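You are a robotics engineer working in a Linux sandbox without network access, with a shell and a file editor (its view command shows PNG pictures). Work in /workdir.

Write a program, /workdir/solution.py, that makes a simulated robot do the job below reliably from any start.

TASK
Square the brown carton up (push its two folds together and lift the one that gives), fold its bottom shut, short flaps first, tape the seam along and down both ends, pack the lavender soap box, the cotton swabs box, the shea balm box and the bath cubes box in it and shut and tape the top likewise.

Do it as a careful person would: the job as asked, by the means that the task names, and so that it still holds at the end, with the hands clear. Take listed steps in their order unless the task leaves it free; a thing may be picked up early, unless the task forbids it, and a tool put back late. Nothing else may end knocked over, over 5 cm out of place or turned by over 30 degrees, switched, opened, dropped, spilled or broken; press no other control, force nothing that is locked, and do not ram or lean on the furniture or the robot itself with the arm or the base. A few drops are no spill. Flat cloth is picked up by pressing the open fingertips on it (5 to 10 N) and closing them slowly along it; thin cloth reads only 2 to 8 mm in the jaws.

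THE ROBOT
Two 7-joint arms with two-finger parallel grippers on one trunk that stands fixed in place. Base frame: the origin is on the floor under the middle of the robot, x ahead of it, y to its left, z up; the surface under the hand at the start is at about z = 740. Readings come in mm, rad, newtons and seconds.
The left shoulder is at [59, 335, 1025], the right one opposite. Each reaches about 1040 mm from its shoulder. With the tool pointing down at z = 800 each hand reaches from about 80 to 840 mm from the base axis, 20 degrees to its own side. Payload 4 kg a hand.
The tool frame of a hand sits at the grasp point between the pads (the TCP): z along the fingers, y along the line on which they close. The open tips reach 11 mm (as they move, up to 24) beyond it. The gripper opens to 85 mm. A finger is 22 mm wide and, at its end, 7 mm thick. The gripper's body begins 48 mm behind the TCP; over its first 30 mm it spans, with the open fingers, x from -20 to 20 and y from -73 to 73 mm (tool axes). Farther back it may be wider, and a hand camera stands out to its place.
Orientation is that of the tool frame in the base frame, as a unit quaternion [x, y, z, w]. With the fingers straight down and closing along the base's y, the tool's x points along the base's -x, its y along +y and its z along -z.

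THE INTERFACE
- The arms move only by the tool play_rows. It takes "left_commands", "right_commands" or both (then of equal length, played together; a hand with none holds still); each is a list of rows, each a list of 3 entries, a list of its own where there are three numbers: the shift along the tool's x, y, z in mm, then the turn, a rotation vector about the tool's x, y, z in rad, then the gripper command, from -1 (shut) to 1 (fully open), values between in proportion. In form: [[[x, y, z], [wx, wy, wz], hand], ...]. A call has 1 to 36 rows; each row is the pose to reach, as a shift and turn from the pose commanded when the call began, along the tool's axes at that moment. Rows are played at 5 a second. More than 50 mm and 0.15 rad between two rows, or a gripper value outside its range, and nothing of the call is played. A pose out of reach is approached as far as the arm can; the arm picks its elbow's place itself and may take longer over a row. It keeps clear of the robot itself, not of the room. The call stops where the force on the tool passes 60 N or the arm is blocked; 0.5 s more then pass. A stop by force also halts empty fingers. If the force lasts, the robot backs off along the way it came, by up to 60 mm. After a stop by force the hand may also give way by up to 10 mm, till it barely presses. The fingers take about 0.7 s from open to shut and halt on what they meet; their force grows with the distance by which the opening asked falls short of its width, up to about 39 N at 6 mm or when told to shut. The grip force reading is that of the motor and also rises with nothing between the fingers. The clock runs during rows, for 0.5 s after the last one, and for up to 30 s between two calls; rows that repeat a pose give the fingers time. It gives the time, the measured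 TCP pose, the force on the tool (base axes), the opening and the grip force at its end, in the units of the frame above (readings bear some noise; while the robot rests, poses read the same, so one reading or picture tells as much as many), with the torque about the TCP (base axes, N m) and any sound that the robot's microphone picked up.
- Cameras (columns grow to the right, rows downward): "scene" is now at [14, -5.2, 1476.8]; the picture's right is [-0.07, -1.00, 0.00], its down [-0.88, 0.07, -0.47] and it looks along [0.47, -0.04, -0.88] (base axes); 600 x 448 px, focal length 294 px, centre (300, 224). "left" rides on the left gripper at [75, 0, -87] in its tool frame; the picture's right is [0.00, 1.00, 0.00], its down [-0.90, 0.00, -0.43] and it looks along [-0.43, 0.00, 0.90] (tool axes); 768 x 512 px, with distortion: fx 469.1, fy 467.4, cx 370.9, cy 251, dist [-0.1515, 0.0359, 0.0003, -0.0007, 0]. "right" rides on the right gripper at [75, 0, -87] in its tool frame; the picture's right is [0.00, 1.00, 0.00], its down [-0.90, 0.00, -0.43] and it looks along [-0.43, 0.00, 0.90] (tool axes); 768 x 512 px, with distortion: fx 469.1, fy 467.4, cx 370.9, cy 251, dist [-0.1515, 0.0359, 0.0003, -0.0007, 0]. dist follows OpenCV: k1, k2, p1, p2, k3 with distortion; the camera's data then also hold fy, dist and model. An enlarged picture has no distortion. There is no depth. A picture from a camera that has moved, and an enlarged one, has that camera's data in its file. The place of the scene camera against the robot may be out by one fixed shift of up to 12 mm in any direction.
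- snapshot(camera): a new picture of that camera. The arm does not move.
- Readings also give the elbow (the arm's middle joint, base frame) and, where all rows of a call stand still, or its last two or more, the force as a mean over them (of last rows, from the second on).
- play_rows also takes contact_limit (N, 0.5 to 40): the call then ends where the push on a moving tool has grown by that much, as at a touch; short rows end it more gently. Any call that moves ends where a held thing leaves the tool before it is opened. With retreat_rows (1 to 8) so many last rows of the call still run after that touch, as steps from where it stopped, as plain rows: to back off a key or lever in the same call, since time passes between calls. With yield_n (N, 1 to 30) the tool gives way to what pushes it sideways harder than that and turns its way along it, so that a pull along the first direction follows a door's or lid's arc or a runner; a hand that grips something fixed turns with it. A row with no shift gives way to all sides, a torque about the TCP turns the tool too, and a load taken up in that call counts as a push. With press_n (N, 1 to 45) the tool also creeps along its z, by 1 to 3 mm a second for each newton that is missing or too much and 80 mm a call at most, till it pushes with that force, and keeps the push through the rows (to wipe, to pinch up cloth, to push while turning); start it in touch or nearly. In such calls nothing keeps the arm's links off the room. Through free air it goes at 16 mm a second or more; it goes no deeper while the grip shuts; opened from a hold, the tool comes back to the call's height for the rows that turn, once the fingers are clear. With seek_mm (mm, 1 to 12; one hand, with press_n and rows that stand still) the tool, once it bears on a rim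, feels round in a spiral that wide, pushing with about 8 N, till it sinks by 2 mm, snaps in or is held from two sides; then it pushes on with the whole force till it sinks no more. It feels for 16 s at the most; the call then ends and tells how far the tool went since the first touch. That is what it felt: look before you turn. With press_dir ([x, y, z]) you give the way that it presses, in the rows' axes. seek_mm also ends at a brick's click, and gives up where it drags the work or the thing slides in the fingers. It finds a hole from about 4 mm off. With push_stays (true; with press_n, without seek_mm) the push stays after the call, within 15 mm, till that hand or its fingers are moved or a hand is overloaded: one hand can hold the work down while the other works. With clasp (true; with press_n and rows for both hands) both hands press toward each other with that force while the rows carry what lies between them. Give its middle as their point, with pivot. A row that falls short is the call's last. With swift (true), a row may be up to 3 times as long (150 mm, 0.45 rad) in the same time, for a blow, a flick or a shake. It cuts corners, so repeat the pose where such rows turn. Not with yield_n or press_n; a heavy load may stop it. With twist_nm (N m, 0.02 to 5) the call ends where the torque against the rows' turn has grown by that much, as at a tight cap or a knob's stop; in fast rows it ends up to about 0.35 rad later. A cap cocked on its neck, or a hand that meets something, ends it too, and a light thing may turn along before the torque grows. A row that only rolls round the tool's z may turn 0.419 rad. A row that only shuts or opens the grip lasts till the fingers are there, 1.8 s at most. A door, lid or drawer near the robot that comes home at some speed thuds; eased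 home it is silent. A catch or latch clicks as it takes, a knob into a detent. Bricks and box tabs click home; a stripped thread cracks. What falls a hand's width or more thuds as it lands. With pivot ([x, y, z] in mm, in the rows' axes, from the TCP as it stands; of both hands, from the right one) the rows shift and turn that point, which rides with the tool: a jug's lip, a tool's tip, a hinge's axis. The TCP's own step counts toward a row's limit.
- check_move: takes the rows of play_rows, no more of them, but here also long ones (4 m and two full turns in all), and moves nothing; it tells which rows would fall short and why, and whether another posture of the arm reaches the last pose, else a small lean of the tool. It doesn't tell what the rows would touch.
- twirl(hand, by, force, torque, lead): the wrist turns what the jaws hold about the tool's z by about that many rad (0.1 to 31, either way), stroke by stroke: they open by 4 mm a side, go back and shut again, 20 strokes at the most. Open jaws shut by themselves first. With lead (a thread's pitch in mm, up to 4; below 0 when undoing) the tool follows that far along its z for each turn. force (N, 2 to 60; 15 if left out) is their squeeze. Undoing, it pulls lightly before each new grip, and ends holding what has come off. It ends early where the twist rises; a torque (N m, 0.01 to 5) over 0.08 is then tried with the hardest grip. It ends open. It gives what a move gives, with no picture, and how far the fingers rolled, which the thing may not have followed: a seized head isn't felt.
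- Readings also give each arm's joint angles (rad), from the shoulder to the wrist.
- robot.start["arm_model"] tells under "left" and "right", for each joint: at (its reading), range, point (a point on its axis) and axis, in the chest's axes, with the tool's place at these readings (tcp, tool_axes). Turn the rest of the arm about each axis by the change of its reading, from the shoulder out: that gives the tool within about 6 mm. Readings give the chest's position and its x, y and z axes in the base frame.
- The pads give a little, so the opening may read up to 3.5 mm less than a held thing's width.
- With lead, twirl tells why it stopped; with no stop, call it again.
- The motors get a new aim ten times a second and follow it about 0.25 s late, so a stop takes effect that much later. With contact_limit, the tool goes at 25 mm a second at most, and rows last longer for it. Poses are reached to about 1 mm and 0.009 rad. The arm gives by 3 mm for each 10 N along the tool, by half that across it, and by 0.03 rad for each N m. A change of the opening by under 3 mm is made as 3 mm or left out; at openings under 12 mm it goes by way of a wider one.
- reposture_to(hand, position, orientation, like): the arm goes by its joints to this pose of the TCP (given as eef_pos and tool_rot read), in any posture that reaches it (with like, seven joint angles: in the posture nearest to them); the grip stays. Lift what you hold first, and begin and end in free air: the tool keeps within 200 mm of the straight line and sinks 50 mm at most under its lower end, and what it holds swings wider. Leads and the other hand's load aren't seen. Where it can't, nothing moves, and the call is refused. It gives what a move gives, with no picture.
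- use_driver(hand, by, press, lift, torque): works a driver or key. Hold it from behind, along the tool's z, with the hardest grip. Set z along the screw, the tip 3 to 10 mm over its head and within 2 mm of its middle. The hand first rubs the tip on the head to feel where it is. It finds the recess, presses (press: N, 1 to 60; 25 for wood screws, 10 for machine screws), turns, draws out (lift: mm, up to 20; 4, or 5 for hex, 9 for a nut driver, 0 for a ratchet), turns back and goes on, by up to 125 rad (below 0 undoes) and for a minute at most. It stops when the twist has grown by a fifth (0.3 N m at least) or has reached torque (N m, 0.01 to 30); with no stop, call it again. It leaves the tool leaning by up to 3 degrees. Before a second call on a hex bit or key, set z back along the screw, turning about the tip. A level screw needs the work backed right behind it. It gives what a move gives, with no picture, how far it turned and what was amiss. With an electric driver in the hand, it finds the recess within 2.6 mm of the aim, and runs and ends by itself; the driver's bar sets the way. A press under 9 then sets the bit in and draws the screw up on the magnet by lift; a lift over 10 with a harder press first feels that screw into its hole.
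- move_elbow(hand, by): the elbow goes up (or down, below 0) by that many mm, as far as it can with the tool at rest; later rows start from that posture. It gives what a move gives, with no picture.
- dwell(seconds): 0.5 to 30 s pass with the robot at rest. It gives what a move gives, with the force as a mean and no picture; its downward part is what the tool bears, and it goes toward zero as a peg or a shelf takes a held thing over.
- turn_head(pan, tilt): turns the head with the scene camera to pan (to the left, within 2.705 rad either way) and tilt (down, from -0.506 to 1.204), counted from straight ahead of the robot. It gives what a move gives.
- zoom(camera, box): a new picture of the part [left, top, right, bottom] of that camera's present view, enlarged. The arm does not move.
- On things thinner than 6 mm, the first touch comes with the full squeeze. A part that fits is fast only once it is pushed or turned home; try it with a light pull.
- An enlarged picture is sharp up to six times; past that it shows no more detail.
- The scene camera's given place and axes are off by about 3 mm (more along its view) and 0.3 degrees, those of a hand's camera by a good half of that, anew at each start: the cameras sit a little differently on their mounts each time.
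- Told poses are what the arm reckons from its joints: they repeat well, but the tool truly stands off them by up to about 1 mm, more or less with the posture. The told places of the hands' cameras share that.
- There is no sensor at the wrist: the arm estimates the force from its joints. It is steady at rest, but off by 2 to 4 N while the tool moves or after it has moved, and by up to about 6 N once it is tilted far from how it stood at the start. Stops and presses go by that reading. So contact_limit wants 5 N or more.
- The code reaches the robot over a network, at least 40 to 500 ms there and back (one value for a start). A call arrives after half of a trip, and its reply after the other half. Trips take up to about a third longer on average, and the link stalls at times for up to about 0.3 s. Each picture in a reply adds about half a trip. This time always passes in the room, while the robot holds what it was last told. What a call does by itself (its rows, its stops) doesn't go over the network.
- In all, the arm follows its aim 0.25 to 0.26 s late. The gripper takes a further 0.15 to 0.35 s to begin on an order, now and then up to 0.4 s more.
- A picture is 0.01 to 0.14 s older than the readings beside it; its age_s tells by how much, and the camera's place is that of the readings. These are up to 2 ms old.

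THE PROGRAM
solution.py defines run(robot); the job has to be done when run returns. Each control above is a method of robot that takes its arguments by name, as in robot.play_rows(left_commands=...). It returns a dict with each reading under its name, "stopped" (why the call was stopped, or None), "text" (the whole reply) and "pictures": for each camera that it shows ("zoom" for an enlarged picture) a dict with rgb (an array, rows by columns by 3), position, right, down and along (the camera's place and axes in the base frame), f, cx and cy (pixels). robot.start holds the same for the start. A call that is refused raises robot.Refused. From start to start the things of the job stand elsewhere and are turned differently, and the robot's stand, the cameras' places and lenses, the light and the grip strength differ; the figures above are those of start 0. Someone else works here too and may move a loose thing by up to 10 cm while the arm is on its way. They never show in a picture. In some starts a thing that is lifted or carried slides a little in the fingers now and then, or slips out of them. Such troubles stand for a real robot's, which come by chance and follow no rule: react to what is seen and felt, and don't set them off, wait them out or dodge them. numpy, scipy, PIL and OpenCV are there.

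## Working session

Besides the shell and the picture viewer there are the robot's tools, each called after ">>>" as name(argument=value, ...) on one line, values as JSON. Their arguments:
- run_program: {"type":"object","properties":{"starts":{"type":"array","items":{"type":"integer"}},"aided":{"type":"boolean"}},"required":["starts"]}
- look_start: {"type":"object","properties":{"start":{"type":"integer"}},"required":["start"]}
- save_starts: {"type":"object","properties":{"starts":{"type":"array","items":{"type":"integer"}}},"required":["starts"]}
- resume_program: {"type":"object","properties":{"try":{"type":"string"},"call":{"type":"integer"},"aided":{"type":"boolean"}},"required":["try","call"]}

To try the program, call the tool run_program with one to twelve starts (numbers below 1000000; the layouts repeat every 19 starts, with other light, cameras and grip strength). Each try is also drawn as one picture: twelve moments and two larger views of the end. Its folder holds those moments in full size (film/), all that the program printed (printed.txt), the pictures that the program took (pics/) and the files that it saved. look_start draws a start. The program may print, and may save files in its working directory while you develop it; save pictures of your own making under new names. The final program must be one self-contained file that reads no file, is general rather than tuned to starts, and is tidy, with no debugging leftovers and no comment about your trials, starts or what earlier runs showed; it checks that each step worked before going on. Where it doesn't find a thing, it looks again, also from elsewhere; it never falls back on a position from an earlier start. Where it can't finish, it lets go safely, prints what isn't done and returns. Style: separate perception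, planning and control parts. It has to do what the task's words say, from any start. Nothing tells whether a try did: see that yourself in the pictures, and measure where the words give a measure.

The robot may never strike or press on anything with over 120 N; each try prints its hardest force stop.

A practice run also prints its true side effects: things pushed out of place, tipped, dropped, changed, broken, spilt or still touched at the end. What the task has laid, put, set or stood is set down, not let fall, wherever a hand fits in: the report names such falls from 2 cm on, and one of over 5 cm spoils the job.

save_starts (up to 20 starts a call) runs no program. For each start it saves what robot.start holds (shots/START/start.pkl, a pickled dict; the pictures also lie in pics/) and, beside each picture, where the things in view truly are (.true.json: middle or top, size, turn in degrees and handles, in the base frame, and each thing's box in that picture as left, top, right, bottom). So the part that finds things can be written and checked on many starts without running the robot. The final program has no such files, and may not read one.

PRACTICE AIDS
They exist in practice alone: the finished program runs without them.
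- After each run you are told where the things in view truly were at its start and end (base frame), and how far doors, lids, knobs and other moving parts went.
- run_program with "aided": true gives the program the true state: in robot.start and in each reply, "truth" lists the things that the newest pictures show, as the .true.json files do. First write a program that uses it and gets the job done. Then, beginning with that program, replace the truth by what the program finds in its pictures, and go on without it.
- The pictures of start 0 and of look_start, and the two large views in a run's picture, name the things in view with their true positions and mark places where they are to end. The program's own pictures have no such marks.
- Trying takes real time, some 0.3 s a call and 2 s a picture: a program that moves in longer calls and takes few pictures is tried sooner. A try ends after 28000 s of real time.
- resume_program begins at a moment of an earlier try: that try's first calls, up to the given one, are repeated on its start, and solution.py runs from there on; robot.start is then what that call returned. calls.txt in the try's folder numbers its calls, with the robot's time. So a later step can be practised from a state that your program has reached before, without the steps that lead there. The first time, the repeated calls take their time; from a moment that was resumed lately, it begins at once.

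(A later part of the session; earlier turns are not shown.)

```bash
cd /workdir
cat dev/mock.py
```

```text
"""offline: kinematic mock of the robot; usage mock.py [layouts] [-v]"""
import pickle,sys,os
src=''.join(open(f'/workdir/dev/s/{f}').read() for f in sorted(os.listdir('/workdir/dev/s')) if f.endswith('.py'))
exec(compile(src,'prog','exec')); exec(open('/workdir/dev/table_truth.py').read())
np.set_printoptions(precision=2,suppress=True,linewidth=200)
LAY=pickle.load(open('/workdir/dev/layouts.pkl','rb'))
def hand_balls(gap):
    t=tip_length(gap); h=gap/2+3; k=63+10*gap/85
    B=[((0,s*h,z),8) for s in (-1,1) for z in (t-8,t-22)]+[((0,s*(k-16),z),16) for s in (-1,1) for z in (-50,-75)]+[((0,s*(h+k-14)/2,-22),13) for s in (-1,1)]
    B+=[((0,0,-65),20),((0,0,-132),38),((0,0,-180),42),((0,0,-240),42),((80,0,-97),20),((-40,0,-100),17),((55,30,-148),22),((55,-30,-148),22)]
    return np.array([b[0] for b in B],float),np.array([b[1] for b in B],float)
GB=np.array([(38+28*np.cos(a),10.5+28*np.sin(a),0,27) for a in np.arange(8)*np.pi/4]+[(x,-16.5,0,16) for x in (-135,-105,-75,-45)]+[(142.5,-48.5,z,12) for z in (-15,0,15)]+[(110,-30,z,12) for z in (-15,15)])
def boxd(P,pl,hu,hw,h0,h1):
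    d=(P-pl.at(0,0,(h0+h1)/2))@pl.frame; q=np.abs(d)-[hu,hw,(h1-h0)/2]
class Mock:
    class Refused(Exception): pass
    def __init__(s,n):
        s.start=pickle.load(open(f'/workdir/shots/{n}/start.pkl','rb')); s.L=LAY[n]; s.table=truth_table(s.L)
        s.M={h:ArmModel(s.start,h) for h in HANDS}; s.q={h:np.array(s.start[h+'_joint angles']) for h in HANDS}
        s.c={h:Pose(np.array(s.start[h+'_eef_pos']),Rotation.from_quat(s.start[h+'_tool_rot']).as_matrix(),85.) for h in HANDS}
        s.worst={}; s.calls=0; s.elb=0; s.rows=0; s.hold=None; s.shape='flat'; s.job=None; s.log=[]
    def where(s):
        f=sys._getframe(); o=[]
        while f:
            if f.f_code.co_filename=='prog' and isinstance(f.f_locals.get('self'),Job) and f.f_code.co_name not in('<lambda>',): o.append(f'{f.f_code.co_name}:{f.f_lineno}')
            f=f.f_back
        return '<'.join(o[:2])
    def flag(s,k,v,lim,w):
        if v<lim: s.worst[(k,w)]=min(s.worst.get((k,w),1e9),v)
    def check(s,w,free):
        B={}
        for h in HANDS:
            p,R,P,_=s.M[h].forward(s.q[h]); b,r=hand_balls(s.c[h].gap); b=p+b@R.T
            arm=np.array([P[1]+(P[3]-P[1])*f for f in np.linspace(0,1,9)]+[P[3]+(P[5]-P[3])*f for f in np.linspace(0,1,7)[1:]])
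            nb=len(b)
            if h=='right' and s.hold:
                o,G=s.hold.gun(Pose(p,R,0)); b=np.vstack([b,o+GB[:,:3]@G.T]); r=np.r_[r,GB[:,3]]
            B[h]=(np.vstack([b,arm]),np.r_[r,[47]*len(arm)]); Q,rr=B[h]; t=h[0]
            m=np.minimum(s.q[h]-s.M[h].low,s.M[h].high-s.q[h]); s.flag(f'{t} j{m.argmin()+1}',m.min(),0.08,w)
            s.flag(t+' leaflet',(s.table.leaflet_distance(Q)-rr).min(),18,w)
            s.flag(t+' table',(Q[4:nb,2]-r[4:nb]-TABLE).min(),5,w)
            s.flag(t+' chest',(np.hypot(np.maximum(0,Q[:,0]-170),np.maximum(0,Q[:,2]-897))+np.maximum(0,np.abs(Q[:,1])-420)-rr).min(),15,w)
            s.flag(t+' column',(np.hypot(Q[:,0]+10,Q[:,1])-40-rr).min(),15,w)
            own=np.vstack([arm[:9],P[1]-65*Z]); s.flag(t+' own',(np.linalg.norm(b[:,None]-own[None],axis=2)-r[:,None]-47).min(),15,w)
            tr=Place(*s.L['tray'][0][:2],s.L['tray'][1])
            if 'pack' not in w:
                s.flag(t+' tray',(boxd(b,tr,100,140,0,12)-r).min(),4,w); s.flag(t+' goods',(boxd(b,tr,80,120,0,44)-r).min(),8,w)
            if not s.hold and 'gun' not in w:
                g=Place(*s.L['gun']); G=g.at(0,0,29)+GB[:,:3]@g.frame.T
                s.flag(t+' gun',(np.linalg.norm(b[:,None]-G[None],axis=2)-r[:,None]-GB[:,3]).min(),6,w)
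            if free and s.job.carton and free in (h,'both'):
                sh=s.shape; H={'flat':10,'open':157,'inverted open':253,'inverted folded':232,'inverted':181,'lying':157,'upright open':181,'upright folded':160,'upright':108}[sh]
                s.flag(t+' carton '+sh,(boxd(b,s.job.carton,113.5,126 if sh in('open','lying','flat') else 78.5,0,H)-r).min(),8,w)
        (a,ra),(b,rb)=B['left'],B['right']
        D=np.linalg.norm(a[:,None]-b[None],axis=2)-ra[:,None]-rb; i,j=np.unravel_index(D.argmin(),D.shape)
        N=['tip']*4+['link']*6+['body','cyl','cyl2','cyl3','cam','block','bar','bar']; A=['upper']*9+['fore']*6
        s.flag('arms '+(N+A)[i]+'-'+(N+(['roll']*8+['butt']*4+['nose']*5 if s.hold else [])+A)[j],D.min(),10,w)
    def reading(s,text=''):
        d=dict(stopped=None,text=text,time_s=0)
        for h in HANDS:
            c=s.c[h]; d.update({h+'_eef_pos':c.p,h+'_tool_rot':Rotation.from_matrix(c.R).as_quat(),h+'_opening':22. if (h=='right' and s.hold) else c.gap,h+'_joint angles':s.q[h],h+'_ft_force':np.zeros(3),h+'_gripper_force':25.,h+'_elbow':s.M[h].forward(s.q[h])[2][3]})
        return d
    def play_rows(s,left_commands=None,right_commands=None,**kw):
        C={h:c for h,c in zip(HANDS,(left_commands,right_commands)) if c}; w=s.where(); s.calls+=1
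        base=dict(s.c); n=len(next(iter(C.values()))); s.rows+=n; assert n<=36
        f=sys._getframe(); names=[]
        while f: names.append(f.f_code.co_name); f=f.f_back
        free=('both' if len(C)==2 else next(iter(C))) if ('swing' in names or w.split(':')[0] in('tape','return_gun')) else None
        for i in range(n):
            for h,c in C.items():
                d,rv,g=c[i]; new=Pose(base[h].p+base[h].R@np.array(d),base[h].R@Rotation.from_rotvec(rv).as_matrix(),(g+1)*42.5)
                assert np.linalg.norm(new.p-s.c[h].p)<=50 and np.linalg.norm(s.c[h].turn_to(new))<=0.15,w
                s.c[h]=new; s.q[h],ok=s.M[h].follow(s.q[h],new)
                if not ok:
                    for _ in range(4): s.q[h],ok=s.M[h].follow(s.q[h],new)
                    if not ok: s.flag(h[0]+' REACH',-np.linalg.norm(s.M[h].forward(s.q[h])[0]-new.p),0,w)
            if 'right' in C and 'gun' in w:
                if s.c['right'].gap<5 and not s.hold: s.hold=s.job.planner.gun_hold(Place(*s.L['gun']))
                elif s.c['right'].gap>30: s.hold=None
            if i%2==0 or i==n-1: s.check(w,free)
        s.log.append((w,{h:s.q[h].copy() for h in C}))
        return s.reading()
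    def move_elbow(s,hand,by):
        k=s.M[hand]; q=s.q[hand]; z0=k.forward(q)[2][3][2]; w=s.where()
        for i in range(300):
            p,R,P,Ax=k.forward(q)
            if (P[3][2]-z0)*np.sign(by)>=abs(by): break
            n=np.linalg.svd(np.vstack([np.cross(Ax,p-P).T/300,Ax.T]))[2][-1]; d=k.forward(q+0.01*n)[2][3][2]-P[3][2]
            q2,ok=k.follow(q+0.02*n*np.sign(d*by),s.c[hand])
            if not ok: break
            q=q2
        s.q[hand]=q; s.elb+=1; s.check(w,None); s.flag(hand[0]+' elbow in contact',-1,0,w) if (w.split(':')[0] in ('clasp','open_tube','lay_strip','fold_long_flap','fold_short_flaps','drag_open','slide_flat') and 'ready_elbow'==sys._getframe(2).f_code.co_name and sys._getframe(3).f_code.co_name!='prepare' and sys._getframe(5).f_code.co_name!='swing') else 0; s.log.append((w+' elbow %d'%by,{hand:q.copy()})); return s.reading()
    def reposture_to(s,hand,position,orientation,like):
        s.flag(hand[0]+' REPOSTURE',-1+2*s.where().startswith('survey'),0,s.where()); s.q[hand]=np.array(like); s.c[hand]=Pose(np.array(position),Rotation.from_quat(orientation).as_matrix(),s.c[hand].gap); return s.reading()
class MockSight:
    def __init__(s,robot): s.r=robot
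    def survey(s): L=s.r.L; return s.r.table,Place(*L['carton'][0][:2],L['carton'][1]),Place(*L['gun'])
    def carton(s,shape,exp): s.r.shape=shape; return exp
    def gun(s,exp): return exp
    def box(s,name,*a):
        t=s.r.L['T'][name]; return Place(*t['centre'][:2],t['yaw']),4.
Sight=MockSight
NEXT={'square_up':'open'}
def one(n):
    r=Mock(n); job=Job(r); r.job=job; sites=[]
    oq=job.quarter_turn
    def qt(shape,**k):
        oq(shape,**k); r.shape={'open':'inverted open','inverted':'lying','lying':'upright open'}[shape]
    job.quarter_turn=qt; oo=job.open_tube
    def ot(*a): oo(*a); r.shape='open'
    job.open_tube=ot; ol=job.fold_long_flap
    def fl(*a,**k): r.shape=r.shape.split()[0]; ol(*a,**k); r.shape+=' folded'
    job.fold_long_flap=fl; os_=job.lay_strip
    def ls(*a,**k): r.shape=r.shape.split()[0]; return os_(*a,**k)
    job.lay_strip=ls
    err=''
    try:
        for name,step in job.steps():
            step()
            if name.split()[0] in('square','place'): sites.append('(%d %d %d p%s)'%(job.carton.x,job.carton.y,job.carton.yaw,job.pitch))
    except Trouble as e: err=str(e)
    return n,r.worst,' '.join(sites)+f' calls {r.calls} rows {r.rows} elb {r.elb} {err}',r.log
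if __name__=='__main__':
    from multiprocessing import Pool
    ns=[int(a) for a in sys.argv[1:] if a[0]!='-'] or range(19); agg={}
    with Pool(2) as P:
        for n,worst,txt,log in P.imap(one,ns):
            print(n,txt,flush=True)
            for k,v in worst.items(): agg.setdefault(k,[]).append((v,n))
            if '-v' in sys.argv:
                for w,q in log: print(w,*[f'{h[0]} {v}' for h,v in q.items()])
    G={}
    for k,v in agg.items(): G.setdefault((k[1].split(':')[0]+'<'+k[1].split('<')[-1].split(':')[0],k[0]),[]).extend((a,n,k[1].split('<')[0].split(':')[1]) for a,n in v)
    for k,v in sorted(G.items()): print(*k,'n=%d'%len({x[1] for x in v}),'%.3g@%d L%s'%min(v),'lines',*sorted({x[2] for x in v})[:6])
    open('/tmp/prog.py','w').write(src)
```

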